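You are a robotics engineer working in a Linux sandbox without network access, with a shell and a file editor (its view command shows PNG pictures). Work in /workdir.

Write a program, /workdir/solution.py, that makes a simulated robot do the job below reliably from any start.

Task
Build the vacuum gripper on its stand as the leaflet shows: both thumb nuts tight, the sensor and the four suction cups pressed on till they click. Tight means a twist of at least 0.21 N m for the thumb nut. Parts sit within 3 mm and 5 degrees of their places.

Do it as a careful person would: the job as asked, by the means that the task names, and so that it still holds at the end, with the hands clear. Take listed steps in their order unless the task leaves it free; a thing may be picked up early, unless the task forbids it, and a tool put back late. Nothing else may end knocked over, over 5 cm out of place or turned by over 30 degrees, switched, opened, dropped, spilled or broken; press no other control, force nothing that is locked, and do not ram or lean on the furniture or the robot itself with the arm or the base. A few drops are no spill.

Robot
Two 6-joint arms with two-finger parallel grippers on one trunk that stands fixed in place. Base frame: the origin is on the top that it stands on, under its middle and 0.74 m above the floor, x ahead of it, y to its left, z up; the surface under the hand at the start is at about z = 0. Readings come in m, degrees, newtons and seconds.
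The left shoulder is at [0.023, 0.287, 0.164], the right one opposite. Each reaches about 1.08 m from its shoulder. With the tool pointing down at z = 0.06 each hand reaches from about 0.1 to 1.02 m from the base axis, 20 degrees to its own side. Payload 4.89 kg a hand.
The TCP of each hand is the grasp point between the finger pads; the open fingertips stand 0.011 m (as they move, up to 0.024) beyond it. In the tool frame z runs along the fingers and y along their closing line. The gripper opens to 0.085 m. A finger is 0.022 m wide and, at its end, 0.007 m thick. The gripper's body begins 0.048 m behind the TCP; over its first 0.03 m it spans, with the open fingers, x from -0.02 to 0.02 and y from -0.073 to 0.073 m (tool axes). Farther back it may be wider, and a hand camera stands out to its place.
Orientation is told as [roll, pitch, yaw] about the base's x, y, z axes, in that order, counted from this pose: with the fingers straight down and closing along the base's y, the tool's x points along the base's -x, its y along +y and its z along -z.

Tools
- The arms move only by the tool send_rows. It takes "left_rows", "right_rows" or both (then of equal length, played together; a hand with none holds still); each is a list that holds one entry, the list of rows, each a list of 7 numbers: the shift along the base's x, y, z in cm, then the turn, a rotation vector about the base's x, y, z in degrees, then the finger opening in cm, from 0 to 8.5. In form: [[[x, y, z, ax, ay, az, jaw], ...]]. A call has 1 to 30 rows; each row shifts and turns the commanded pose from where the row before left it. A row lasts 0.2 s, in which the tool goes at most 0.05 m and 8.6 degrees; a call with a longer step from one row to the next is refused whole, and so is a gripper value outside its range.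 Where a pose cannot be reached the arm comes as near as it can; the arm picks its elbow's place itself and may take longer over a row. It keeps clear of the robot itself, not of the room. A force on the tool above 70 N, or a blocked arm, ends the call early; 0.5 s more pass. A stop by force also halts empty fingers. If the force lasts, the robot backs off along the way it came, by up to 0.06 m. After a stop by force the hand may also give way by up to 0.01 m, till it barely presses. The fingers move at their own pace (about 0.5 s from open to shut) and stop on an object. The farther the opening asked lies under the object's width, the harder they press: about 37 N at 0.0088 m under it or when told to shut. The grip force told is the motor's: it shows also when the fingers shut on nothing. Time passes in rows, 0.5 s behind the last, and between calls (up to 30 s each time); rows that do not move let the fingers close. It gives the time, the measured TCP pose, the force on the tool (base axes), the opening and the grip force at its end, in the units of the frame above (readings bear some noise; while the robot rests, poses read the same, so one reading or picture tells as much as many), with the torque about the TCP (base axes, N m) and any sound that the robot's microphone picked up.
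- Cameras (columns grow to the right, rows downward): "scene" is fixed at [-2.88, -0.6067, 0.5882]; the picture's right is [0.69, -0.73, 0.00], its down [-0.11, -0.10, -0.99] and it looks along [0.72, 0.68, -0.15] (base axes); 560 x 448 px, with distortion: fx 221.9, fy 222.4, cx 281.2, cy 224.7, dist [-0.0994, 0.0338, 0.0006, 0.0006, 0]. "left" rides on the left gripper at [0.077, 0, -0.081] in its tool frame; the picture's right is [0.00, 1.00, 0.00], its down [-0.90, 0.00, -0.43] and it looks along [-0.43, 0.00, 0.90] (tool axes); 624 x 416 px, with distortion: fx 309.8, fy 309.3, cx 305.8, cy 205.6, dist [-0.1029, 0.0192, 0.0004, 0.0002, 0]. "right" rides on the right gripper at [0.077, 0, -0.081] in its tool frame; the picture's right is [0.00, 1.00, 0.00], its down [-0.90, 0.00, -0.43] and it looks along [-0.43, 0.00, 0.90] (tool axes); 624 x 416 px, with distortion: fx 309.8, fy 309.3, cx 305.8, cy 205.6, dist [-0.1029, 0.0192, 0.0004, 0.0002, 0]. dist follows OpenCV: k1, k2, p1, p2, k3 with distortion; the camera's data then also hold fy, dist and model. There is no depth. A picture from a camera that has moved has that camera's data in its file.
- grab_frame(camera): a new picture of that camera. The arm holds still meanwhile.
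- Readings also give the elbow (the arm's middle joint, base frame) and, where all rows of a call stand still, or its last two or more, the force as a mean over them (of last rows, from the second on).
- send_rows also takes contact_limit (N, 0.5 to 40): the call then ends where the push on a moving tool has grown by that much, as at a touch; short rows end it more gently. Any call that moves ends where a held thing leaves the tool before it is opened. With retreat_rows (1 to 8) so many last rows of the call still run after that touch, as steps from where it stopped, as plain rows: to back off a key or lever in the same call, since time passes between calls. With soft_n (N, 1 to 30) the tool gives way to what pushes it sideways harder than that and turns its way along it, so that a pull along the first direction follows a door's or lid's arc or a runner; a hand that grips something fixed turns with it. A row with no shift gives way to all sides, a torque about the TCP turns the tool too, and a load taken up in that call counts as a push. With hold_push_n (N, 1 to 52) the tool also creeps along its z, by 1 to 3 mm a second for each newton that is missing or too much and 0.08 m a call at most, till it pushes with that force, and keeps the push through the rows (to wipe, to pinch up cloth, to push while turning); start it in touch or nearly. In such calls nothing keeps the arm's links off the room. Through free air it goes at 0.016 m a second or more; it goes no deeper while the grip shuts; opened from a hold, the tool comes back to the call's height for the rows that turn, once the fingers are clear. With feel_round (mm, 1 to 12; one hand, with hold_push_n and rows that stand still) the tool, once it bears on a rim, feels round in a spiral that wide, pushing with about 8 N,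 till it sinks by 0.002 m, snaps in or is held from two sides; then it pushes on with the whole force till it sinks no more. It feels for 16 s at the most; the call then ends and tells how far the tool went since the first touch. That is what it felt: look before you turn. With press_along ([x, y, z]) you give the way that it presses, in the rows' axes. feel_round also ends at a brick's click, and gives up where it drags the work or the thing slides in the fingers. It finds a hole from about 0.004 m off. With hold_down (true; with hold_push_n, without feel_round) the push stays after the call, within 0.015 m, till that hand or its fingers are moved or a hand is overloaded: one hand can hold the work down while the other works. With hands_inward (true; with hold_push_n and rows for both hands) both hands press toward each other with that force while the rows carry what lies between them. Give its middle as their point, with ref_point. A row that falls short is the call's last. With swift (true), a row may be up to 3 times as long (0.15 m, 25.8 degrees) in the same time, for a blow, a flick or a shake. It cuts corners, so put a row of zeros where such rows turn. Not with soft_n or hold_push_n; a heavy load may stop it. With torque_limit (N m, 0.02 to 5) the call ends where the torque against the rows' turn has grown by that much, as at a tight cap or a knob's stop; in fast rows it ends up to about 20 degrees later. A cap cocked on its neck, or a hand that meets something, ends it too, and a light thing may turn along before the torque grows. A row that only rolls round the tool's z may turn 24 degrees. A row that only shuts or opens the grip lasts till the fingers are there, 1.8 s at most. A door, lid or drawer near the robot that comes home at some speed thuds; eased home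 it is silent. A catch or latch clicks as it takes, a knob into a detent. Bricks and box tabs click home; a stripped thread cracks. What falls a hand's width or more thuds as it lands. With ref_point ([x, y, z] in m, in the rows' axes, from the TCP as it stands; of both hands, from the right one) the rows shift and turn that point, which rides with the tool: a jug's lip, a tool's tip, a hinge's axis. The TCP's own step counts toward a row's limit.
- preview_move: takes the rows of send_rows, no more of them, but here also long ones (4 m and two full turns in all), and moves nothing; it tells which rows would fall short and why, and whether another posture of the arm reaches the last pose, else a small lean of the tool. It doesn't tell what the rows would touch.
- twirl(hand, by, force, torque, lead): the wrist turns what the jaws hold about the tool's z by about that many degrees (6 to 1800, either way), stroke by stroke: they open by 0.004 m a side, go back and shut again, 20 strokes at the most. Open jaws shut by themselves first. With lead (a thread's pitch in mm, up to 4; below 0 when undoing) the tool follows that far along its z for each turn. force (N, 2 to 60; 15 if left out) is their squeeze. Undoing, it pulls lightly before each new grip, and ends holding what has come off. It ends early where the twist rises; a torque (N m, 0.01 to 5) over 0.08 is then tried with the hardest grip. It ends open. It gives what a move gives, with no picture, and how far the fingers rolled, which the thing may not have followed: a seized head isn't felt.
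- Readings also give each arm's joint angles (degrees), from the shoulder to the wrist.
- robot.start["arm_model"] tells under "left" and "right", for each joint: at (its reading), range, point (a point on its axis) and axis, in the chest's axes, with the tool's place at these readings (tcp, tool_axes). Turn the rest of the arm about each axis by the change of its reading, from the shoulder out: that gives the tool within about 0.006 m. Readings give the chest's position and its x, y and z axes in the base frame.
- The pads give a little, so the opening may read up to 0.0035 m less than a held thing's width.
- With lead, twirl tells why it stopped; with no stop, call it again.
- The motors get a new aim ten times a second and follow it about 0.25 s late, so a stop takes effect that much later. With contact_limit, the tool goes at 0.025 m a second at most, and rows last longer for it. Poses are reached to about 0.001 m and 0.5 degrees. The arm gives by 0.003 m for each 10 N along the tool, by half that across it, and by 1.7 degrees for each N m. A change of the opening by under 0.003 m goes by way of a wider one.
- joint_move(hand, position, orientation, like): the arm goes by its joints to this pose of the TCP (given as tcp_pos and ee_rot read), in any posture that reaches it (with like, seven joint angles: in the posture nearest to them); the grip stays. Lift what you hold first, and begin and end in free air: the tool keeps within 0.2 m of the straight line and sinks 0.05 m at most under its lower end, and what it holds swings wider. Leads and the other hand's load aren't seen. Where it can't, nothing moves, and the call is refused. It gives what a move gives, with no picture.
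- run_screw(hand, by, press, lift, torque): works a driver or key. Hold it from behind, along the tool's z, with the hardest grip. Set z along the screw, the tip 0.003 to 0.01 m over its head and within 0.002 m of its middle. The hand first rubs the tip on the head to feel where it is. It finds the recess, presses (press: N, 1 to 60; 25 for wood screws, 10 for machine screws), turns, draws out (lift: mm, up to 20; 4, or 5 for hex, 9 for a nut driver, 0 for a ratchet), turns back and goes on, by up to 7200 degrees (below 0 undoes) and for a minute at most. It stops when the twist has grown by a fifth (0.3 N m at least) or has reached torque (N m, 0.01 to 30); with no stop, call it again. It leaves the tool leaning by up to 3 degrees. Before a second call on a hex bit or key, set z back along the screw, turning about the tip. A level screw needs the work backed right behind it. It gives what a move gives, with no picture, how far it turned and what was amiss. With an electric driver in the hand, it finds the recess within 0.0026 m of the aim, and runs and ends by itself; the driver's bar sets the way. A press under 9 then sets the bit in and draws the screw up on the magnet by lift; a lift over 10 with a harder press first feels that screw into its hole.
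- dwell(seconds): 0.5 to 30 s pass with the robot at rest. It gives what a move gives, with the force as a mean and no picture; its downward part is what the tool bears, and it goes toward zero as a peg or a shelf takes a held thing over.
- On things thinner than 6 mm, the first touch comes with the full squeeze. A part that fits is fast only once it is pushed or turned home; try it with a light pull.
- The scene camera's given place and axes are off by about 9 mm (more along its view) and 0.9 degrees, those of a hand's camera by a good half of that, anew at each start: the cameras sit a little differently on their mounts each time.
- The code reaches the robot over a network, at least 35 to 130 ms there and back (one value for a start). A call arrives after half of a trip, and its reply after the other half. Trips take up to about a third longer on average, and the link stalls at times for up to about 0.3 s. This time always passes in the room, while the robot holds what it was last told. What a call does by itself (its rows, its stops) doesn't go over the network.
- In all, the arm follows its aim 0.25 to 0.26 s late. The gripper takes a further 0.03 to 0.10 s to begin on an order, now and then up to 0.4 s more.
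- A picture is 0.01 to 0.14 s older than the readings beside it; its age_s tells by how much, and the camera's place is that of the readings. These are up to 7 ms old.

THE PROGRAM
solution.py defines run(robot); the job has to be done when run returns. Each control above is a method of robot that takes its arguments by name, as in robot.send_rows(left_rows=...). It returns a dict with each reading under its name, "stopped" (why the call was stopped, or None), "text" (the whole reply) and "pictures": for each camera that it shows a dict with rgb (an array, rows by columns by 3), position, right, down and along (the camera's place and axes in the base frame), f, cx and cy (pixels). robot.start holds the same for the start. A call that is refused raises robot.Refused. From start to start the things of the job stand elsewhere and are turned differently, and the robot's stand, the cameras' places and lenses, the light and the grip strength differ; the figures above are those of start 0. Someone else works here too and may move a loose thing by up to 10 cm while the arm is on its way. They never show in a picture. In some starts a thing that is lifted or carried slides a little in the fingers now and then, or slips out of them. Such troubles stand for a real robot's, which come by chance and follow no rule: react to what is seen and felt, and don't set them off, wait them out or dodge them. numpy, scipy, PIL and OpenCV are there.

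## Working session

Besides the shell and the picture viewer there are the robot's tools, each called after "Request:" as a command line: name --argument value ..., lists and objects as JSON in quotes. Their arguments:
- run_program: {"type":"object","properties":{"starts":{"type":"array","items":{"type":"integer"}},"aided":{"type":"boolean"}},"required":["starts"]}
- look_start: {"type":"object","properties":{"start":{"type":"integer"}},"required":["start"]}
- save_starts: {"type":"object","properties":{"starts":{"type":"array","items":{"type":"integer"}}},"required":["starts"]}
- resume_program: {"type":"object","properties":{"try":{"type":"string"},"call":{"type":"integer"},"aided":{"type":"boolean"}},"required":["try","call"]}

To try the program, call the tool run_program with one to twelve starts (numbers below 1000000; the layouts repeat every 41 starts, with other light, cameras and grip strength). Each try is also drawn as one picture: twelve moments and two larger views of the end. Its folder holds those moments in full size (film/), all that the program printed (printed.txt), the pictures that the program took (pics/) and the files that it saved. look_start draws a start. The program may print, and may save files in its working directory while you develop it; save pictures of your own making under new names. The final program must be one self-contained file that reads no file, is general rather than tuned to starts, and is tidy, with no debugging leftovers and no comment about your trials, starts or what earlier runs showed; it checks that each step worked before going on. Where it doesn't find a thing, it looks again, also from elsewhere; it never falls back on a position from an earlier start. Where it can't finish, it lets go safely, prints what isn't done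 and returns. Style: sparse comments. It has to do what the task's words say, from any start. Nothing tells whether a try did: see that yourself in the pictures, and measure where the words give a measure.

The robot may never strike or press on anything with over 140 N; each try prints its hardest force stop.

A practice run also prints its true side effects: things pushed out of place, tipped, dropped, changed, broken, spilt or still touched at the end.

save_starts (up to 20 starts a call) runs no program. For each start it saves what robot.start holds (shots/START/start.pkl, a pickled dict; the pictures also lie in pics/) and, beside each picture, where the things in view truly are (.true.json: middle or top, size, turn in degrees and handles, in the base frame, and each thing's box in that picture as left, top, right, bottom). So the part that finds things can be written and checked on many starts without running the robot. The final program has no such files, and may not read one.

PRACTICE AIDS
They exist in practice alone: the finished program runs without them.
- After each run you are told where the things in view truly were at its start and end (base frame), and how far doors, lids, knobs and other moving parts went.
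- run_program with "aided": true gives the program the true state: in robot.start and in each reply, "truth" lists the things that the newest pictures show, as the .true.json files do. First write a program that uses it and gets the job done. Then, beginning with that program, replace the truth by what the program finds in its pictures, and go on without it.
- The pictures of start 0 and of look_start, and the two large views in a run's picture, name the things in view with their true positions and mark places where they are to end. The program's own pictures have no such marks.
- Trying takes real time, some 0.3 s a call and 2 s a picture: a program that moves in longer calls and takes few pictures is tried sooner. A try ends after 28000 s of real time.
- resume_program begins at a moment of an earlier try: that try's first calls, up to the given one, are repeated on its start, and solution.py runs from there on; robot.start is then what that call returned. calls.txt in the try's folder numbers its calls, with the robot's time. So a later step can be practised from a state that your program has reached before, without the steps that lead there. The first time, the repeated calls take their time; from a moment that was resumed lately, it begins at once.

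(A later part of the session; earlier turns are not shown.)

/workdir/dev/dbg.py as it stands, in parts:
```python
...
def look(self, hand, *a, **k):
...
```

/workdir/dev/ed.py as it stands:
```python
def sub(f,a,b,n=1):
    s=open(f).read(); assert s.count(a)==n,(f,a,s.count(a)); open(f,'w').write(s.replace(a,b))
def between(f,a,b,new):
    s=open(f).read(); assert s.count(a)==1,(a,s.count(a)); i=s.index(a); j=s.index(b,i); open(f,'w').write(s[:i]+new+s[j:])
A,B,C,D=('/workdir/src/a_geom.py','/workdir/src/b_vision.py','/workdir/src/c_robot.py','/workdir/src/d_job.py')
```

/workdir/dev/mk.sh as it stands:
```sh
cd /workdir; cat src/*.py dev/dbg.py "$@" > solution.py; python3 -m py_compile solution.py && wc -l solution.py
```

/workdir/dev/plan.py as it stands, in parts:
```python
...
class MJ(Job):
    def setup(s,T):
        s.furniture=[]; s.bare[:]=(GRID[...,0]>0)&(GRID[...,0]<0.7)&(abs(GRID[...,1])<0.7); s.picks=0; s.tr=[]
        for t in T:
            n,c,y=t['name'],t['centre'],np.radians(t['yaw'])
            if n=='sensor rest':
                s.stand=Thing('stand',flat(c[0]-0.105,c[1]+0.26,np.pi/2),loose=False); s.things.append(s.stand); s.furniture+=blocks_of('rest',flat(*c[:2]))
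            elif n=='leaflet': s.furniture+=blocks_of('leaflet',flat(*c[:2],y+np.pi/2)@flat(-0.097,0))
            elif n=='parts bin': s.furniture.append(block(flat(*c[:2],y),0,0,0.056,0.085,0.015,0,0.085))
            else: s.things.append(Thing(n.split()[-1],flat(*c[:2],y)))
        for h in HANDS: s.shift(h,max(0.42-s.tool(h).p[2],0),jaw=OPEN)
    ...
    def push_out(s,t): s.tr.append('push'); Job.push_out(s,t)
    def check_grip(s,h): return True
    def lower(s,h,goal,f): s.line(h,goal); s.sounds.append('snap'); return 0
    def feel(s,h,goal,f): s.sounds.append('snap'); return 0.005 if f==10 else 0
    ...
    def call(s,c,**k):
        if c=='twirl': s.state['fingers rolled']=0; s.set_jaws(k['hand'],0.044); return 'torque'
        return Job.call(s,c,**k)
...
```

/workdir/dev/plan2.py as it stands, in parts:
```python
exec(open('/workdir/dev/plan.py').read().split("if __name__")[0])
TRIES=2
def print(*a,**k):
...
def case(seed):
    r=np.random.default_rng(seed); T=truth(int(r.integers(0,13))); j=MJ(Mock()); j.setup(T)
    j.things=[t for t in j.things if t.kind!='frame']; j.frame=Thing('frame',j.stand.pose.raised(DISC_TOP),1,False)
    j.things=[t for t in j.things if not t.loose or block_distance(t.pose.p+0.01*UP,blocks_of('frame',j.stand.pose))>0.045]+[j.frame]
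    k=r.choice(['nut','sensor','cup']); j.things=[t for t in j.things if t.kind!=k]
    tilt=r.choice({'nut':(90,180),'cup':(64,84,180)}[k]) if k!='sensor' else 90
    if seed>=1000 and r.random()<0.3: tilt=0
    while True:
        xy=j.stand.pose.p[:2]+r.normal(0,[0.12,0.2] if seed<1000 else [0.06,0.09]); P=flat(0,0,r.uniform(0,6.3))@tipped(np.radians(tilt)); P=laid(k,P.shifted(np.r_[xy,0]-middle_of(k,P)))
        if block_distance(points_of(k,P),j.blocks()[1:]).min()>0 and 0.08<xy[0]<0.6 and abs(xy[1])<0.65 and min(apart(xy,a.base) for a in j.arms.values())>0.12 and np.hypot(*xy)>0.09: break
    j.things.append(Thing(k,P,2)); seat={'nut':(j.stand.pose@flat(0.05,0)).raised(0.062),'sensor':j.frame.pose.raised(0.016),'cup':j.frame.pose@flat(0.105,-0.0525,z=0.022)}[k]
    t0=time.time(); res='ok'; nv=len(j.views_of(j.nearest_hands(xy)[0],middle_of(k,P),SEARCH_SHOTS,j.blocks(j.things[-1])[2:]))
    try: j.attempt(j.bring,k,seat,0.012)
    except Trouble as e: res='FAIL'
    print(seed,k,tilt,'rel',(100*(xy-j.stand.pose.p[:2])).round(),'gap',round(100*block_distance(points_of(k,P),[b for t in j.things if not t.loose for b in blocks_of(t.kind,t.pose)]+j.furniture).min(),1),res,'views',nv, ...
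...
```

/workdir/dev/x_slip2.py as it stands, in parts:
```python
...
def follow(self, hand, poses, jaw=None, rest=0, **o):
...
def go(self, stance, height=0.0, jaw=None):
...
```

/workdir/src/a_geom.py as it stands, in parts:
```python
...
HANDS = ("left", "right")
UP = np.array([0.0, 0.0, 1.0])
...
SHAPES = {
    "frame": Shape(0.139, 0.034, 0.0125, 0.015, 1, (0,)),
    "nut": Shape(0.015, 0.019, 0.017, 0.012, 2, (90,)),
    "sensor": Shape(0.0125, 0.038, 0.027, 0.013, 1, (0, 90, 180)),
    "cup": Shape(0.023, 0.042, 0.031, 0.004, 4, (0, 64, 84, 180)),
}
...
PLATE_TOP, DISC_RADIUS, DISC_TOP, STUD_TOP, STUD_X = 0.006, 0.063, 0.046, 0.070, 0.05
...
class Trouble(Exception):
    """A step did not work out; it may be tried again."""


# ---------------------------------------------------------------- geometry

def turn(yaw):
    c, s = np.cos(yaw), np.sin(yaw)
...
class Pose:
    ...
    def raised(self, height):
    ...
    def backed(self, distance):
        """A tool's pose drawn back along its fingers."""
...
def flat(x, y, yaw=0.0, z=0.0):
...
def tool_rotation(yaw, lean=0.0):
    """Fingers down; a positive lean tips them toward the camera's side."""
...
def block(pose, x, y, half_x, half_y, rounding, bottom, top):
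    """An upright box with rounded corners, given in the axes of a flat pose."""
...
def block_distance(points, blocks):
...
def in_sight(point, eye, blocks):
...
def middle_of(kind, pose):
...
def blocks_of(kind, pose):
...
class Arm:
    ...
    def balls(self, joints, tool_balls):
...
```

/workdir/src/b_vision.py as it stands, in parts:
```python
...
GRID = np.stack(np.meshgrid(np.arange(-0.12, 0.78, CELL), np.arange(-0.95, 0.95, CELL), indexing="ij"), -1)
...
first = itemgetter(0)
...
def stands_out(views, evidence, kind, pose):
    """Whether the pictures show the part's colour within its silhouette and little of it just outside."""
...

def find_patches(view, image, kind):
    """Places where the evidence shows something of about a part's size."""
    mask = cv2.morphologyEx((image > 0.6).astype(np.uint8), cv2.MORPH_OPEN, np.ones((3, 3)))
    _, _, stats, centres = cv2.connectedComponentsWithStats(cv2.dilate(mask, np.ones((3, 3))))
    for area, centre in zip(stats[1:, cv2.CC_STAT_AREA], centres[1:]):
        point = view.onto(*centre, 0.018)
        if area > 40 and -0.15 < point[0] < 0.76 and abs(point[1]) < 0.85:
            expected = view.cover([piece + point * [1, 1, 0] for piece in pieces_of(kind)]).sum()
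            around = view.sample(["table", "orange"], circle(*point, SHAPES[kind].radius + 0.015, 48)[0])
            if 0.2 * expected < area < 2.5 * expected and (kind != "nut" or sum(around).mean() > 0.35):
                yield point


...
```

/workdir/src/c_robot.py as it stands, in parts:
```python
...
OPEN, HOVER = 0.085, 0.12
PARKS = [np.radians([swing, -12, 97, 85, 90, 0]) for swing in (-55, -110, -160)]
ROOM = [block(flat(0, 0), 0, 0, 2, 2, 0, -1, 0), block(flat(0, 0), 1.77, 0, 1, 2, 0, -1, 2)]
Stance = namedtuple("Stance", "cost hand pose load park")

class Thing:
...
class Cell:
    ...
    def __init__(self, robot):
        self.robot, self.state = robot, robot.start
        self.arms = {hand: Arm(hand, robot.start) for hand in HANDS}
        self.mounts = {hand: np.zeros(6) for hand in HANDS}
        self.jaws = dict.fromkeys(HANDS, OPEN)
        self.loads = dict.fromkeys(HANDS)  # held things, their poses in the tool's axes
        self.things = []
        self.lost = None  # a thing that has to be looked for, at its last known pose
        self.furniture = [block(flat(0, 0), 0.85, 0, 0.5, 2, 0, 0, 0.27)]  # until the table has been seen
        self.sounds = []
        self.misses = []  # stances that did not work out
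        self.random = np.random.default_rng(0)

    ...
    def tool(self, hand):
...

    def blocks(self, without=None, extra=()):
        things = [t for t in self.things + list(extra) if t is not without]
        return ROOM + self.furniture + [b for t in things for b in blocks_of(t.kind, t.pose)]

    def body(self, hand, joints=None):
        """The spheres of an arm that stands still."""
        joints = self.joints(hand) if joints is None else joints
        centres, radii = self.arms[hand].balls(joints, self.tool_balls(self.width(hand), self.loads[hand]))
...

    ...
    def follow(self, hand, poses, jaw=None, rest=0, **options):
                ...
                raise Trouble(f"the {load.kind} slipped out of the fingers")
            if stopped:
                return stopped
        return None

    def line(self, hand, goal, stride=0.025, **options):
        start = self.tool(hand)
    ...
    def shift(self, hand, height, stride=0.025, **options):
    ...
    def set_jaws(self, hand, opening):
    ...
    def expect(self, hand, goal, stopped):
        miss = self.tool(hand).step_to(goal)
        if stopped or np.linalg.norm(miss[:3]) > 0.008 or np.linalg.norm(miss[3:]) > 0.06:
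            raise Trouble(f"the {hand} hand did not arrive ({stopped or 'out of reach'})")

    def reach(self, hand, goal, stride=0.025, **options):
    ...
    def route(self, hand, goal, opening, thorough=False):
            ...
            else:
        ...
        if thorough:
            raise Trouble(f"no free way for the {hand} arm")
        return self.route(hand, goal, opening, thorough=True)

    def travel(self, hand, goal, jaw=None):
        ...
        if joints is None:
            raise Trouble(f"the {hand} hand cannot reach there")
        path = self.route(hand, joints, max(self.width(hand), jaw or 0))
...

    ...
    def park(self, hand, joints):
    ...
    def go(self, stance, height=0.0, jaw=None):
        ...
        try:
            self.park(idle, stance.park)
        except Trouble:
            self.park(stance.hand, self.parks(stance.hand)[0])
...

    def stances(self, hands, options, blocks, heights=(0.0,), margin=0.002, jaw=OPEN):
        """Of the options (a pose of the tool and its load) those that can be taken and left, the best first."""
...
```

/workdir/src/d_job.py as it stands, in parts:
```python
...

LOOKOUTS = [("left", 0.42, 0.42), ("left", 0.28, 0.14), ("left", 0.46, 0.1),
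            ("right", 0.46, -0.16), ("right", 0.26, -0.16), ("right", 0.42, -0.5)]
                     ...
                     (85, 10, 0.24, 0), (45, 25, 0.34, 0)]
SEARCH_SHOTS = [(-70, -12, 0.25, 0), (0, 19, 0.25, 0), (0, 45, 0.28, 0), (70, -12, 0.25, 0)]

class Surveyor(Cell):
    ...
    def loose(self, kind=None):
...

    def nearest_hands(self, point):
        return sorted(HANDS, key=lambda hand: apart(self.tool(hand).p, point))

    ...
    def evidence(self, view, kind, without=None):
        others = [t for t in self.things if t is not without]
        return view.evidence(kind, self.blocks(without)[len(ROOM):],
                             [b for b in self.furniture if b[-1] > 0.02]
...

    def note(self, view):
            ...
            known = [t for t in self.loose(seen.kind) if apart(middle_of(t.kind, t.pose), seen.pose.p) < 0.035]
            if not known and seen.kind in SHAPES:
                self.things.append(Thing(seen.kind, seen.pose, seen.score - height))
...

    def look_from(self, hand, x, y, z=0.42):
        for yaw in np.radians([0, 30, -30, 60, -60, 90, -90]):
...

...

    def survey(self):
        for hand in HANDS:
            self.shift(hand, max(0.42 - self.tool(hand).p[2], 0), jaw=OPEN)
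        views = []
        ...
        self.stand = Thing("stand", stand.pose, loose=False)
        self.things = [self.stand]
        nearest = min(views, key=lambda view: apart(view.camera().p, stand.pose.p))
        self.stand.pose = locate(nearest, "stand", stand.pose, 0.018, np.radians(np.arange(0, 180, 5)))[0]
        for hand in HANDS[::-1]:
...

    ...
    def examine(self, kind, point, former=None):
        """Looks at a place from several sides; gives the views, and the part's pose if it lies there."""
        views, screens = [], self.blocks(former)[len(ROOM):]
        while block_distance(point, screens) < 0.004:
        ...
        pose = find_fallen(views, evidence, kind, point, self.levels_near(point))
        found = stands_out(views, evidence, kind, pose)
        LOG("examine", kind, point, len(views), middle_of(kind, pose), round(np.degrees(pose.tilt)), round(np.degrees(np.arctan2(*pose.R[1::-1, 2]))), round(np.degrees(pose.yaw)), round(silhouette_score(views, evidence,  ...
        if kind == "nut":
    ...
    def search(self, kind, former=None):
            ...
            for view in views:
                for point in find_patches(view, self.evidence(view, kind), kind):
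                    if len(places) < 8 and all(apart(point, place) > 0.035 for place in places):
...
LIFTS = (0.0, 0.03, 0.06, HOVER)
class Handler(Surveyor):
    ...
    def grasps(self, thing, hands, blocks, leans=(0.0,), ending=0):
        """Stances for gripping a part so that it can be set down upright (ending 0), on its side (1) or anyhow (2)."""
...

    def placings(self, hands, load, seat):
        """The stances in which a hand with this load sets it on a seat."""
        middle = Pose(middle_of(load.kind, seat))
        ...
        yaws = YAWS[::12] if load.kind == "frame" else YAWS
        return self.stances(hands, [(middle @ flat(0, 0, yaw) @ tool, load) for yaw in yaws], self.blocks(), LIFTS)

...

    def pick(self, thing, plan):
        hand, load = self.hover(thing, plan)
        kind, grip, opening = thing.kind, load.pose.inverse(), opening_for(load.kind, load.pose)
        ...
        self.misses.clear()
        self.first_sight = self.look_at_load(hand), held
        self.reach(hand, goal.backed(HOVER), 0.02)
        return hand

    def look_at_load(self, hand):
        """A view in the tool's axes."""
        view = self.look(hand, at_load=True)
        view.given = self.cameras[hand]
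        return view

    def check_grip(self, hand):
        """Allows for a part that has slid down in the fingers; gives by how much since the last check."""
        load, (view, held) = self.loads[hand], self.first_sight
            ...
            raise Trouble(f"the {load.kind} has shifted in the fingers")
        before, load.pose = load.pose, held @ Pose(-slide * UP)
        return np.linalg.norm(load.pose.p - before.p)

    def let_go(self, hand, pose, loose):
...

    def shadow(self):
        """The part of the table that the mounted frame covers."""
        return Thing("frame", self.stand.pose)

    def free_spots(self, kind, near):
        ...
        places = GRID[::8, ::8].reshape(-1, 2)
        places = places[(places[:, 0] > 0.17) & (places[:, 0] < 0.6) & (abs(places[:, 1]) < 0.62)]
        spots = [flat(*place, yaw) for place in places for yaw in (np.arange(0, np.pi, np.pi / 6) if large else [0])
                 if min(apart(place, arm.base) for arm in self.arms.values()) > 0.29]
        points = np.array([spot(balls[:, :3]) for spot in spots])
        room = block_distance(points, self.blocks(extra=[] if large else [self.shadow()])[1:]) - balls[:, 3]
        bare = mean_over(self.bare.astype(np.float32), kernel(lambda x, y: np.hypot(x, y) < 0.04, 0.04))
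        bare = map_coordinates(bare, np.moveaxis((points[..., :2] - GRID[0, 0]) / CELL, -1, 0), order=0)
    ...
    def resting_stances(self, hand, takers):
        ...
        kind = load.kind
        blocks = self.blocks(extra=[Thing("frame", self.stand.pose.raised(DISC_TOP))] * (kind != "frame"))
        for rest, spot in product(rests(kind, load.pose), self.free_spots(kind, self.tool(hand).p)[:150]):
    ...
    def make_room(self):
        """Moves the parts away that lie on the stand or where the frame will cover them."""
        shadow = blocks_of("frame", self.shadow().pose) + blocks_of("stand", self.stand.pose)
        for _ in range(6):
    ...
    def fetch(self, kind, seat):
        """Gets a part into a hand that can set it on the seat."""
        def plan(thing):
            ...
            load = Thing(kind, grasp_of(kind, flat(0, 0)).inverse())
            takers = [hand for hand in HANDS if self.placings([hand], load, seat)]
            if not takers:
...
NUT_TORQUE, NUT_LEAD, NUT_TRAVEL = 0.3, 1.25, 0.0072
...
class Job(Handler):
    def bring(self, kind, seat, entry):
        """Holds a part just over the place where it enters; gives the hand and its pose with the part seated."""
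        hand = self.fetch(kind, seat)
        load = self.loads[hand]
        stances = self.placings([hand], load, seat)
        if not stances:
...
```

```bash
cd /workdir; cp -r src bak/src_028; cat > /tmp/e.py <<'EOF'
exec(open('/workdir/dev/ed.py').read())
sub(A,'''    """A step did not work out; it may be tried again."""
''','''    """A step did not work out; it may be tried again."""


class NoWay(Trouble):
    """An arm cannot get there, though nothing was touched."""
''')
sub(C,'''ROOM = [block(flat(0, 0), 0, 0, 2, 2, 0, -1, 0), block(flat(0, 0), 1.77, 0, 1, 2, 0, -1, 2)]
''','''TABLE = block(flat(0, 0), 0, 0, 2, 2, 0, -1, 0)
''')
sub(C,'''        self.furniture = [block(flat(0, 0), 0.85, 0, 0.5, 2, 0, 0, 0.27)]  # until the table has been seen
''','''        # Cautious guesses until the table has been seen:
        self.furniture = [block(flat(0, 0), 0.8, 0, 0.5, 2, 0, 0, 0.27)]
        self.wall = max(0.6, *(self.tool(hand).p[0] + 0.08 for hand in HANDS))
''')
between(C,'    def blocks(self, without=None, extra=()):','    def body(self',
'''    def clutter(self, *without):
        return self.furniture + [b for t in self.things if t not in without for b in blocks_of(t.kind, t.pose)]

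    def blocks(self, *without):
        """All that is in the way, the table first."""
        return [TABLE, block(flat(self.wall, 0), 1, 0, 1, 2, 0, -1, 2)] + self.clutter(*without)

''')
sub(C,'''        if stopped or np.linalg.norm(miss[:3]) > 0.008 or np.linalg.norm(miss[3:]) > 0.06:
            raise Trouble(f"the {hand} hand did not arrive ({stopped or 'out of reach'})")
''','''        if stopped:
            raise Trouble(f"the {hand} hand was stopped ({stopped})")
        if np.linalg.norm(miss[:3]) > 0.008 or np.linalg.norm(miss[3:]) > 0.06:
            raise NoWay(f"the {hand} hand did not arrive")
''')
sub(C,'raise Trouble(f"no free way for','raise NoWay(f"no free way for')
sub(C,'raise Trouble(f"the {hand} hand cannot reach there")','raise NoWay(f"the {hand} hand cannot reach there")')
sub(C,'''            self.park(idle, stance.park)
        except Trouble:''','''            self.park(idle, stance.park)
        except NoWay:''')
sub(B,'if area > 40 and -0.15 < point[0] < 0.76 and abs(point[1]) < 0.85:','if area > 40 and on_table(point):')
sub(B,'def find_patches(view, image, kind):','def find_patches(view, image, kind, on_table):')
sub(D,'self.blocks(without)[len(ROOM):],','self.clutter(without),')
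sub(D,'self.blocks(former)[len(ROOM):]','self.clutter(former)')
sub(D,'find_patches(view, self.evidence(view, kind), kind)','find_patches(view, self.evidence(view, kind), kind, self.on_table)')
sub(D,'''SEARCH_SHOTS = [''','''TABLE_BEHIND, TABLE_BESIDE = 0.45, 0.69  # how far the table reaches from the stand; behind it is a wall
SEARCH_SHOTS = [''')
sub(D,'''    def nearest_hands(''','''    def on_table(self, point, margin=0.0):
        return margin < point[0] < self.wall - margin and abs(point[1] - self.stand.pose.p[1]) < TABLE_BESIDE - margin

    def nearest_hands(''')
between(D,'    def look_from(self','    def survey(self',
'''    def look_by(self, hand, poses, margin):
        """A picture from the first of the poses that the hand can take, if any."""
        for pose in poses:
            for stance in self.stances([hand], [(pose, None)], self.blocks(), margin=margin):
                with suppress(NoWay):
                    self.go(stance, jaw=OPEN)
                    self.follow(hand, [], rest=1)
                    return [self.look(hand)]
        return []

    def look_from(self, hand, x, y):
        place = [min(x, self.wall - 0.2), y, LOOKOUT_HEIGHT]
        yaws = np.radians([0, 30, -30, 60, -60, 90, -90])
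        return self.look_by(hand, [Pose(place, tool_rotation(yaw, 0.4)) for yaw in yaws], 0.03)

    def views_of(self, hand, point, shots, screens=(TABLE,)):
        """Pictures of a point that the screens do not hide."""
        arm, camera, views = self.arms[hand], self.cameras[hand], []
        easy = np.arctan2(*(point - arm.base)[1::-1]) - 0.3 * arm.mirror[1]
        for yaw, lean, distance, across in shots:
            turns = [tool_rotation(easy + np.radians(yaw) + extra, np.radians(lean)) for extra in (0, 0.4, -0.4, 0.8, -0.8)]
            poses = [Pose(point - R @ camera(distance * np.array([across, -0.12, 1])), R) for R in turns]
            views += self.look_by(hand, [pose for pose in poses if in_sight(point, pose(camera.p), screens)], 0.015)
        return views

''')
sub(D,'max(0.42 - self.tool(hand).p[2], 0)','max(LOOKOUT_HEIGHT - self.tool(hand).p[2], 0)')
sub(D,'LOOKOUTS = [("left", 0.42, 0.42)','LOOKOUT_HEIGHT = 0.42\nLOOKOUTS = [("left", 0.42, 0.42)')
sub(D,'''        self.things = [self.stand]
''','''        self.things = [self.stand]
        self.wall = stand.pose.p[0] + TABLE_BEHIND
''')
sub(D,'''            if not known and seen.kind in SHAPES:''','''            if not known and seen.kind in SHAPES and self.on_table(seen.pose.p):''')
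sub(D,'''        found = stands_out(views, evidence, kind, pose)
''','''        found = self.on_table(middle_of(kind, pose)) and stands_out(views, evidence, kind, pose)
''')
# placings
sub(D,'''    def placings(self, hands, load, seat):
        """The stances in which a hand with this load sets it on a seat."""''','''    def placings(self, hands, load, seat, *without):
        """The stances in which a hand with this load sets it on a seat."""''')
sub(D,'''        return self.stances(hands, [(middle @ flat(0, 0, yaw) @ tool, load) for yaw in yaws], self.blocks(), LIFTS)''',
'''        options = [(middle @ flat(0, 0, yaw) @ tool, load) for yaw in yaws]
        return self.stances(hands, options, self.blocks(*without), LIFTS)''')
sub(D,'if self.placings([hand], load, seat)]','if self.placings([hand], load, seat, *parts)]')
sub(D,'''        places = places[(places[:, 0] > 0.17) & (places[:, 0] < 0.6) & (abs(places[:, 1]) < 0.62)]
''','''        places = [place for place in places if self.on_table(place, 0.17)]
''')
sub(D,'''        room = block_distance(points, self.blocks(extra=[] if large else [self.shadow()])[1:]) - balls[:, 3]
''','''        room = block_distance(points, self.clutter() + ([] if large else self.shadow())) - balls[:, 3]
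''')
sub(D,'''    def shadow(self):
        """The part of the table that the mounted frame covers."""
        return Thing("frame", self.stand.pose)
''','''    def shadow(self, height=0.0):
        """The part of the table that the mounted frame covers."""
        return blocks_of("frame", self.stand.pose.raised(height))
''')
sub(D,'''self.blocks(extra=[Thing("frame", self.stand.pose.raised(DISC_TOP))] * (kind != "frame"))''','''self.blocks() + ([] if kind == "frame" else self.shadow(DISC_TOP))''')
sub(D,'''shadow = blocks_of("frame", self.shadow().pose) + blocks_of("stand", self.stand.pose)''','''shadow = self.shadow() + blocks_of("stand", self.stand.pose)''')
# grip / pick
sub(D,'''    def pick(self, thing, plan):
        hand, load''','''    def grip(self, thing, plan):
        hand, load''')
sub(D,'''        self.first_sight = self.look_at_load(hand), held
        self.reach(hand, goal.backed(HOVER), 0.02)
        return hand
''','''        self.first_sight = self.look_at_load(hand), held
        return hand

    def pick(self, thing, plan):
        hand = self.grip(thing, plan)
        start = self.tool(hand)
        if thing.pose.p[2] > DISC_TOP:
            self.reach(hand, start.backed(0.015), 0.002, contact_limit=20)
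        self.reach(hand, start.backed(HOVER), 0.02)
        return hand
''')
sub(D,'''        """Allows for a part that has slid down in the fingers; gives by how much since the last check."""''','''        """Allows for a part that has slid down in the fingers."""''')
sub(D,'''        before, load.pose = load.pose, held @ Pose(-slide * UP)
        return np.linalg.norm(load.pose.p - before.p)
''','''        load.pose = held @ Pose(-slide * UP)
''')
sub(D,'''        hand = self.fetch(kind, seat)
        load = self.loads[hand]
''','''        for part in self.loose(kind):
            if kind != "frame" and part.pose.upright and np.linalg.norm((part.pose.p - seat.p) * [3, 3, 1]) < 0.015:
                hand = self.grip(part, lambda part: self.grasps(part, HANDS, self.blocks(part)))
                return hand, self.tool(hand).raised(seat.p[2] - part.pose.p[2])
        hand = self.fetch(kind, seat)
        load = self.loads[hand]
''')
sub(D,'''        """Holds a part just over the place where it enters; gives the hand and its pose with the part seated."""''',
'''        """Holds a part just over its entry, unless it has fallen in. Gives the hand and its pose with the part seated."""''')
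EOF
python3 /tmp/e.py && grep -n "ROOM\|extra=" src/*.py dev/plan*.py dev/dbg.py; python3 - <<'EOF'
import json,glob,pickle,numpy as np
for s in range(20):
    T={}
    for f in glob.glob(f'/workdir/shots/{s}/pics/*.true.json'):
        for t in json.load(open(f))['things']: T[(t['name'],tuple(t['centre']))]=t
    for f in glob.glob(f'/workdir/runs/0*_start{s}/shot*.pkl')+glob.glob(f'/workdir/runs/02*_start{s}/v0[0-2]*.pkl'):
        for t in pickle.load(open(f,'rb'))['truth'] or []: T[(t['name'],tuple(t['centre']))]=t
    r=[t for t in T.values() if t['name']=='sensor rest']
    st=pickle.load(open(f'/workdir/shots/{s}/start.pkl','rb'))
    if not r: print(s,'?'); continue
    c=np.array(r[0]['centre'][:2])-[0.105,-0.26]
    P=np.array([t['centre'][:2] for t in T.values() if t['name'] in('suction cup','thumb nut','carton sensor','gripper frame')])
    print(s,c.round(3),'rel min',(P-c).min(0).round(2),'max',(P-c).max(0).round(2),'abs min x',P[:,0].min(),'tcp',np.round(st['left_tcp_pos'],2),np.round(st['right_tcp_pos'],2))
EOF
```

```text
0 [0.245 0.15 ] rel min [-0.16 -0.46] max [0.2  0.14] abs min x 0.085 tcp [0.54 0.15 0.28] [ 0.61 -0.26  0.27]
1 [0.295 0.   ] rel min [-0.24 -0.46] max [0.13 0.28] abs min x 0.055 tcp [0.56 0.07 0.33] [ 0.45 -0.41  0.3 ]
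2 [0.295 0.1  ] rel min [-0.12 -0.38] max [0.19 0.35] abs min x 0.173 tcp [0.56 0.42 0.35] [ 0.56 -0.07  0.34]
3 [0.245 0.   ] rel min [-0.16 -0.52] max [0.12 0.29] abs min x 0.088 tcp [0.62 0.02 0.29] [ 0.45 -0.46  0.3 ]
4 [0.295 0.   ] rel min [-0.13 -0.46] max [0.15 0.28] abs min x 0.168 tcp [0.54 0.26 0.27] [ 0.51 -0.23  0.32]
5 [0.295 0.05 ] rel min [-0.15 -0.47] max [0.12 0.25] abs min x 0.15 tcp [0.55 0.27 0.34] [ 0.6  -0.18  0.3 ]
6 [0.295 0.   ] rel min [-0.15 -0.39] max [0.18 0.24] abs min x 0.15 tcp [0.54 0.13 0.33] [ 0.6  -0.48  0.33]
7 [ 0.295 -0.1  ] rel min [-0.15 -0.5 ] max [0.18 0.26] abs min x 0.145 tcp [0.56 0.01 0.33] [ 0.54 -0.57  0.37]
8 [ 0.295 -0.1  ] rel min [-0.15 -0.34] max [0.14 0.29] abs min x 0.146 tcp [ 0.39 -0.04  0.37] [ 0.43 -0.48  0.3 ]
9 [0.295 0.15 ] rel min [-0.09 -0.45] max [0.19 0.26] abs min x 0.207 tcp [0.54 0.46 0.35] [ 0.39 -0.01  0.37]
10 [ 0.295 -0.2  ] rel min [-0.19 -0.5 ] max [0.21 0.3 ] abs min x 0.107 tcp [ 0.38 -0.07  0.29] [ 0.47 -0.49  0.3 ]
11 [0.295 0.1  ] rel min [-0.28 -0.39] max [0.12 0.24] abs min x 0.019 tcp [0.51 0.23 0.36] [ 0.59 -0.22  0.33]
12 [0.145 0.   ] rel min [-0.1  -0.37] max [0.26 0.21] abs min x 0.044 tcp [ 0.47 -0.09  0.29] [ 0.41 -0.63  0.28]
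13 [0.295 0.2  ] rel min [-0.22 -0.44] max [0.05 0.36] abs min x 0.073 tcp [0.62 0.46 0.33] [ 0.55 -0.08  0.27]
14 [0.295 0.05 ] rel min [ 0.02 -0.46] max [0.16 0.15] abs min x 0.312 tcp [0.55 0.1  0.27] [ 0.47 -0.44  0.36]
15 [0.295 0.1  ] rel min [-0.07 -0.42] max [0.12 0.26] abs min x 0.224 tcp [0.58 0.24 0.35] [ 0.52 -0.22  0.29]
16 [ 0.295 -0.1  ] rel min [-0.16 -0.37] max [0.19 0.27] abs min x 0.136 tcp [ 0.47 -0.01  0.28] [ 0.45 -0.48  0.29]
17 ?
18 [0.295 0.1  ] rel min [ 0.05 -0.41] max [0.11 0.33] abs min x 0.344 tcp [0.51 0.43 0.36] [ 0.54 -0.17  0.35]
19 [0.295 0.15 ] rel min [-0.08 -0.43] max [0.11 0.23] abs min x 0.215 tcp [0.58 0.3  0.31] [ 0.55 -0.13  0.33]
```

```bash
cd /workdir; python3 - <<'EOF'
import json,glob,pickle,numpy as np
for s in range(20):
    T={}
    for f in glob.glob(f'/workdir/shots/{s}/pics/*.true.json'):
        for t in json.load(open(f))['things']: T[(t['name'],tuple(t['centre']))]=t
    for f in glob.glob(f'/workdir/runs/0*_start{s}/shot*.pkl')+glob.glob(f'/workdir/runs/02*_start{s}/v0[0-2]*.pkl'):
        for t in pickle.load(open(f,'rb'))['truth'] or []: T[(t['name'],tuple(t['centre']))]=t
    print(s,[(t['name'].split()[-1],t['centre'][:2],t['yaw']) for t in T.values() if t['centre'][0]<0.13])
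EOF
grep -h "examine" runs/028_*/log.txt | cut -c1-150 | awk '{print}' | grep -v "\[ *0\.[1-5]" | head
```

```text
0 [('nut', [0.085, -0.023], 9.0), ('nut', [0.086, -0.023], 8.0), ('nut', [0.085, -0.023], 8.0)]
1 [('cup', [0.055, -0.219], 132.0)]
2 []
3 [('cup', [0.088, -0.047], 162.0)]
4 []
5 []
6 []
7 []
8 []
9 []
10 [('nut', [0.107, -0.21], 13.0)]
11 [('sensor', [0.019, -0.126], 83.0)]
12 [('frame', [0.123, 0.212], -179.0), ('nut', [0.044, -0.187], -22.0), ('nut', [0.112, -0.217], -159.0), ('sensor', [0.053, -0.288], -104.0)]
13 [('nut', [0.08, -0.097], 180.0), ('cup', [0.086, -0.243], -101.0), ('cup', [0.073, 0.164], -54.0)]
14 []
15 []
16 []
17 []
18 []
19 []
[223] examine nut [-0.0559  0.1019  0.018 ] 3 [-0.0995  0.1473  0.0148] 90 -12 -12 1.0 False
[250] examine nut [-0.0558  0.1044  0.018 ] 3 [-0.0958  0.1621  0.0148] 90 -4 -4 0.93 False
[261] examine nut [ 0.0109 -0.2067  0.018 ] 3 [ 0.0173 -0.2227  0.0148] 90 79 79 -0.6 False
[308] examine nut [0.7355 0.8318 0.018 ] 1 [0.6955 0.9068 0.0148] 90 -165 -165 1.0 False
[339] examine nut [-0.0525 -0.1079  0.018 ] 5 [-0.0912 -0.0689  0.0148] 90 138 138 0.91 False
[402] examine nut [-0.0497 -0.1211  0.018 ] 5 [-0.0957 -0.0851  0.0148] 90 157 157 0.97 False
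[433] examine nut [-0.0618 -0.2976  0.018 ] 3 [-0.1018 -0.2326  0.0148] 90 59 59 0.94 True
[596] examine nut [-0.1018 -0.2326  0.0148] 4 [-0.1238 -0.2576  0.0148] 90 54 54 0.85 False
[671] examine nut [-0.0486  0.1129  0.018 ] 5 [-0.1056  0.1219  0.0148] 90 175 175 0.99 False
```

```bash
cd /workdir; cat > /tmp/e.py <<'EOF'
exec(open('/workdir/dev/ed.py').read())
sub(D,'''TABLE_BEHIND, TABLE_BESIDE = 0.45, 0.69  # how far the table reaches from the stand; behind it is a wall
''','')
sub(D,'''LOOKOUT_HEIGHT = 0.42
''','''TABLE_BEFORE, TABLE_BEHIND, TABLE_BESIDE = 0.35, 0.45, 0.69  # its reach from the stand; behind it is a wall
LOOKOUT_HEIGHT = 0.42
''')
between(D,'    def on_table(self','    def nearest_hands(','''    def on_table(self, point, margin=0.0):
        x, y = point[:2] - self.stand.pose.p[:2]
        return min(TABLE_BEFORE + x, TABLE_BEHIND - x, TABLE_BESIDE - abs(y)) > margin

''')
sub(D,'if self.on_table(place, 0.17)]','if place[0] > 0.17 and self.on_table(place, 0.15)]')
sub('/workdir/dev/plan.py',"s.things.append(s.stand);","s.things.append(s.stand); s.wall=s.stand.pose.p[0]+TABLE_BEHIND;")
sub('/workdir/dev/plan.py',"(GRID[...,0]<0.7)&(abs(GRID[...,1])<0.7)","(GRID[...,0]<0.76)&(abs(GRID[...,1])<0.9)")
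sub('/workdir/dev/plan.py',"def check_grip(s,h): return True","def check_grip(s,h): pass")
EOF
python3 /tmp/e.py; sed -i 's/j.blocks(j.things\[-1\])\[2:\]/j.clutter(j.things[-1])/' dev/plan2.py; (timeout 550 python3 dev/plan.py 12 3 0 1 2 4 > /tmp/p1.txt 2>&1 &) ; timeout 550 python3 dev/plan.py 5 6 7 8 9 10 11 2>&1 | tail -20; cat /tmp/p1.txt
```

```text
Trying again: the nut did not come tight on the frame.
Trying again: the nut did not come tight on the frame.
Trying again: the nut did not come tight on the frame.
Trying again: the nut did not come tight on the frame.
Trying again: the nut did not come tight on the frame.
Trying again: the nut did not come tight on the frame.
Trying again: the nut did not come tight on the frame.
Trying again: the nut did not come tight on the frame.
Trying again: the nut did not come tight on the frame.
10 FAIL thumb nut 1 [('nut', [0.31, -0.474]), ('cup', [0.246, -0.698]), ('cup', [0.358, -0.378]), ('cup', [0.503, -0.528]), ('sensor', [0.424, -0.246]), ('cup', [0.424, -0.15])] picks 13 rows 1869 cpu 18 ['the nut did not come tight on the frame']
Trying again: the nut did not come tight on the frame.
Trying again: the nut did not come tight on the frame.
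Trying again: the nut did not come tight on the frame.
Trying again: the nut did not come tight on the frame.
Trying again: the nut did not come tight on the frame.
Trying again: the nut did not come tight on the frame.
Trying again: the nut did not come tight on the frame.
Trying again: the nut did not come tight on the frame.
Trying again: the nut did not come tight on the frame.
11 FAIL thumb nut 1 [('cup', [0.42, 0.073]), ('sensor', [0.019, -0.126]), ('cup', [0.191, 0.128]), ('cup', [0.201, -0.292]), ('cup', [0.161, 0.049]), ('nut', [0.328, 0.298])] picks 12 rows 1788 cpu 18 ['the nut did not come tight on the frame']
Trying again: the nut did not come tight on the frame.
Trying again: the nut did not come tight on the frame.
Trying again: the nut did not come tight on the frame.
Trying again: the nut did not come tight on the frame.
Trying again: the nut did not come tight on the frame.
Trying again: the nut did not come tight on the frame.
Trying again: the nut did not come tight on the frame.
Trying again: the nut did not come tight on the frame.
Trying again: the nut did not come tight on the frame.
12 FAIL thumb nut 1 [('cup', [0.305, -0.191]), ('cup', [0.401, -0.227]), ('nut', [0.044, -0.187]), ('sensor', [0.053, -0.288]), ('cup', [0.223, -0.371]), ('cup', [0.36, -0.342])] picks 12 rows 1994 cpu 30 ['the nut did not come tight on the frame']
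Trying again: the nut did not come tight on the frame.
Trying again: the nut did not come tight on the frame.
Trying again: the nut did not come tight on the frame.
Trying again: the nut did not come tight on the frame.
Trying again: the nut did not come tight on the frame.
Trying again: the nut did not come tight on the frame.
Trying again: the nut did not come tight on the frame.
Trying again: the nut did not come tight on the frame.
Trying again: the nut did not come tight on the frame.
3 FAIL thumb nut 1 [('sensor', [0.353, -0.144]), ('cup', [0.347, -0.41]), ('cup', [0.165, -0.28]), ('cup', [0.088, -0.047]), ('cup', [0.266, -0.519]), ('nut', [0.232, -0.182])] picks 12 rows 1913 cpu 24 ['the nut did not come tight on the frame']
Trying again: the nut did not come tight on the frame.
Trying again: the nut did not come tight on the frame.
Trying again: the nut did not come tight on the frame.
Trying again: the nut did not come tight on the frame.
Trying again: the nut did not come tight on the frame.
Trying again: the nut did not come tight on the frame.
Trying again: the nut did not come tight on the frame.
Trying again: the nut did not come tight on the frame.
Trying again: the nut did not come tight on the frame.
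0 FAIL thumb nut 1 [('sensor', [0.447, -0.182]), ('cup', [0.442, -0.288]), ('cup', [0.417, 0.077]), ('nut', [0.086, -0.023]), ('cup', [0.392, -0.022]), ('cup', [0.2, -0.054])] picks 13 rows 2007 cpu 25 ['the nut did not come tight on the frame']
Trying again: the nut did not come tight on the frame.
Trying again: the nut did not come tight on the frame.
Trying again: the nut did not come tight on the frame.
Trying again: the nut did not come tight on the frame.
Trying again: the nut did not come tight on the frame.
Trying again: the nut did not come tight on the frame.
Trying again: the nut did not come tight on the frame.
Trying again: the nut did not come tight on the frame.
Trying again: the nut did not come tight on the frame.
1 FAIL thumb nut 1 [('cup', [0.055, -0.219]), ('cup', [0.292, -0.464]), ('cup', [0.181, -0.047]), ('cup', [0.424, -0.163]), ('nut', [0.202, -0.362]), ('sensor', [0.296, -0.214])] picks 12 rows 1810 cpu 17 ['the nut did not come tight on the frame']
Trying again: the nut did not come tight on the frame.
Trying again: the nut did not come tight on the frame.
Trying again: the nut did not come tight on the frame.
Trying again: the nut did not come tight on the frame.
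Trying again: the nut did not come tight on the frame.
Trying again: the nut did not come tight on the frame.
Trying again: the nut did not come tight on the frame.
Trying again: the nut did not come tight on the frame.
Trying again: the nut did not come tight on the frame.
2 FAIL thumb nut 1 [('sensor', [0.455, -0.044]), ('cup', [0.276, -0.079]), ('cup', [0.481, -0.104]), ('cup', [0.441, 0.105]), ('cup', [0.173, -0.285]), ('nut', [0.328, 0.298])] picks 12 rows 1742 cpu 18 ['the nut did not come tight on the frame']
```

```bash
cd /workdir; pkill -f dev/plan.py; python3 - <<'EOF'
exec(open('/workdir/dev/ed.py').read())
sub('/workdir/dev/plan.py',"s.set_jaws(k['hand'],0.044); return 'torque'","s.shift(k['hand'],-NUT_TRAVEL); s.set_jaws(k['hand'],0.044); return 'torque'")
sub('/workdir/dev/plan.py',"def lower(s,h,goal,f): s.line(h,goal);","def lower(s,h,goal,f): s.line(h,goal.raised(NUT_TRAVEL*(f==4)));")
EOF
(timeout 550 python3 dev/plan.py 12 3 0 1 2 4 > /tmp/p1.txt 2>&1 &) ; timeout 550 python3 dev/plan.py 5 6 7 8 9 10 11 2>&1 | tail -20; tail /tmp/p1.txt
```

```text
5 ok picks 8 rows 957 cpu 9 []
6 ok picks 10 rows 1137 cpu 16 []
7 ok picks 10 rows 1206 cpu 13 []
8 ok picks 10 rows 1059 cpu 15 []
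9 ok picks 8 rows 1112 cpu 9 []
10 ok picks 10 rows 1124 cpu 14 []
11 ok picks 9 rows 1079 cpu 18 []
12 ok picks 10 rows 1284 cpu 19 []
3 ok picks 11 rows 1205 cpu 21 []
0 ok picks 11 rows 1285 cpu 23 []
1 ok picks 11 rows 1180 cpu 22 []
```

```bash
cd /workdir; sh dev/mk.sh
```

```text
1792 solution.py
```

Request:
run_program --starts '[12,17,8,13]' --aided true

```text
start 12: the program ran to its end; ended at 932 s after 335 calls; force stops 0; side effects: none; picture: runs/029_start12/film.png
truly, at the start (base frame, m): gripper frame middle [0.123, 0.212, 0.017], turned -179.0 degrees; suction cup middle [0.305, -0.191, 0.021], turned -91.0 degrees; suction cup middle [0.401, -0.227, 0.021], turned -106.0 degrees; parts bin middle [0.525, -0.6, 0.038], turned -87.0 degrees; leaflet middle [0.415, 0.116, 0.133], turned -90.0 degrees; parts bin middle [0.525, -0.46, 0.038], turned -92.0 degrees; sensor rest middle [0.25, -0.26, 0.007], turned -90.0 degrees
truly, at the end (base frame, m): gripper frame middle [0.145, 0.001, 0.063], turned -90.0 degrees; thumb nut middle [0.145, 0.05, 0.071], turned -83.0 degrees; thumb nut middle [0.145, -0.05, 0.071], turned -173.0 degrees; carton sensor middle [0.145, 0.001, 0.081], turned -45.0 degrees; suction cup middle [0.198, 0.106, 0.089], turned -45.0 degrees; suction cup middle [0.197, -0.104, 0.089], turned -115.0 degrees; suction cup middle [0.094, 0.106, 0.089], turned -45.0 degrees; suction cup middle [0.093, -0.104, 0.089], turned 61.0 degrees; leaflet middle [0.415, 0.116, 0.133], turned -90.0 degrees; sensor rest middle [0.25, -0.26, 0.007], turned -90.0 degrees
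Trying again: the cup slipped out of the fingers.
Trying again: the nut slipped out of the fingers.
The vacuum gripper is built.

start 17: the program ran to its end; ended at 1093 s after 439 calls; force stops 0; side effects: none; picture: runs/029_start17/film.png
truly, at the start (base frame, m): gripper frame middle [0.319, 0.525, 0.017], turned 60.0 degrees; suction cup middle [0.364, -0.352, 0.021], turned 83.0 degrees; leaflet middle [0.524, -0.009, 0.133], turned -95.0 degrees; parts bin middle [0.625, -0.36, 0.038], turned -92.0 degrees
truly, at the end (base frame, m): gripper frame middle [0.245, 0.1, 0.063], turned -90.0 degrees; thumb nut middle [0.245, 0.05, 0.071], turned -69.0 degrees; thumb nut middle [0.245, 0.15, 0.071], turned -89.0 degrees; carton sensor middle [0.245, 0.1, 0.081], turned 86.0 degrees; suction cup middle [0.193, -0.005, 0.089], turned -10.0 degrees; suction cup middle [0.298, 0.204, 0.089], turned -151.0 degrees; suction cup middle [0.194, 0.205, 0.089], turned -33.0 degrees; suction cup middle [0.297, -0.006, 0.089], turned 113.0 degrees; leaflet middle [0.524, -0.009, 0.133], turned -95.0 degrees; sensor rest middle [0.35, -0.16, 0.007], turned -90.0 degrees
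Trying again: the cup slipped out of the fingers.
Trying again: the cup slipped out of the fingers.
Trying again: the cup slipped out of the fingers.
The vacuum gripper is built.

start 8: the program ran to its end; ended at 755 s after 288 calls; force stops 0; side effects: none; picture: runs/029_start8/film.png
truly, at the start (base frame, m): gripper frame middle [0.226, 0.186, 0.017], turned -28.0 degrees; thumb nut middle [0.235, -0.211, 0.01], turned -100.0 degrees; thumb nut middle [0.437, -0.104, 0.01], turned 177.0 degrees; carton sensor middle [0.306, -0.296, 0.019], turned -109.0 degrees; suction cup middle [0.147, -0.127, 0.021], turned 20.0 degrees; suction cup middle [0.416, -0.202, 0.021], turned 127.0 degrees; suction cup middle [0.309, -0.439, 0.021], turned 132.0 degrees; sensor rest middle [0.4, -0.36, 0.007], turned -90.0 degrees; parts bin middle [0.675, -0.56, 0.038], turned -92.0 degrees; leaflet middle [0.666, -0.056, 0.133], turned -92.0 degrees; parts bin middle [0.675, -0.7, 0.038], turned -87.0 degrees
truly, at the end (base frame, m): gripper frame middle [0.295, -0.1, 0.063], turned -90.0 degrees; thumb nut middle [0.295, -0.15, 0.071], turned -1.0 degrees; thumb nut middle [0.295, -0.05, 0.071], turned -150.0 degrees; carton sensor middle [0.295, -0.1, 0.081], turned -19.0 degrees; suction cup middle [0.243, 0.005, 0.089], turned 60.0 degrees; suction cup middle [0.347, 0.005, 0.089], turned 150.0 degrees; suction cup middle [0.347, -0.205, 0.089], turned 178.0 degrees; suction cup middle [0.243, -0.205, 0.089], turned 112.0 degrees; leaflet middle [0.666, -0.056, 0.133], turned -92.0 degrees; sensor rest middle [0.4, -0.36, 0.007], turned -90.0 degrees
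Trying again: the nut slipped out of the fingers.
The vacuum gripper is built.

start 13: the program ran to its end; ended at 723 s after 240 calls; force stops 0; side effects: none; picture: runs/029_start13/film.png
truly, at the start (base frame, m): gripper frame middle [0.338, 0.562, 0.017], turned 127.0 degrees; thumb nut middle [0.131, -0.039, 0.01], turned -136.0 degrees; thumb nut middle [0.08, -0.097, 0.01], turned 180.0 degrees; carton sensor middle [0.192, 0.244, 0.019], turned 64.0 degrees; suction cup middle [0.086, -0.243, 0.021], turned -101.0 degrees; suction cup middle [0.073, 0.164, 0.021], turned -54.0 degrees; suction cup middle [0.343, -0.167, 0.021], turned 72.0 degrees; suction cup middle [0.177, -0.164, 0.021], turned 114.0 degrees; sensor rest middle [0.4, -0.06, 0.007], turned -90.0 degrees; leaflet middle [0.612, 0.276, 0.133], turned -80.0 degrees; parts bin middle [0.675, -0.26, 0.038], turned -92.0 degrees; parts bin middle [0.675, -0.4, 0.038], turned -87.0 degrees
truly, at the end (base frame, m): gripper frame middle [0.295, 0.201, 0.063], turned -90.0 degrees; thumb nut middle [0.295, 0.25, 0.071], turned 172.0 degrees; thumb nut middle [0.295, 0.15, 0.071], turned -174.0 degrees; carton sensor middle [0.295, 0.201, 0.081], turned 109.0 degrees; suction cup middle [0.243, 0.306, 0.089], turned 18.0 degrees; suction cup middle [0.347, 0.306, 0.089], turned -70.0 degrees; suction cup middle [0.347, 0.096, 0.089], turned 132.0 degrees; suction cup middle [0.243, 0.096, 0.089], turned 143.0 degrees; leaflet middle [0.612, 0.276, 0.133], turned -80.0 degrees; sensor rest middle [0.4, -0.06, 0.007], turned -90.0 degrees
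The vacuum gripper is built.
```

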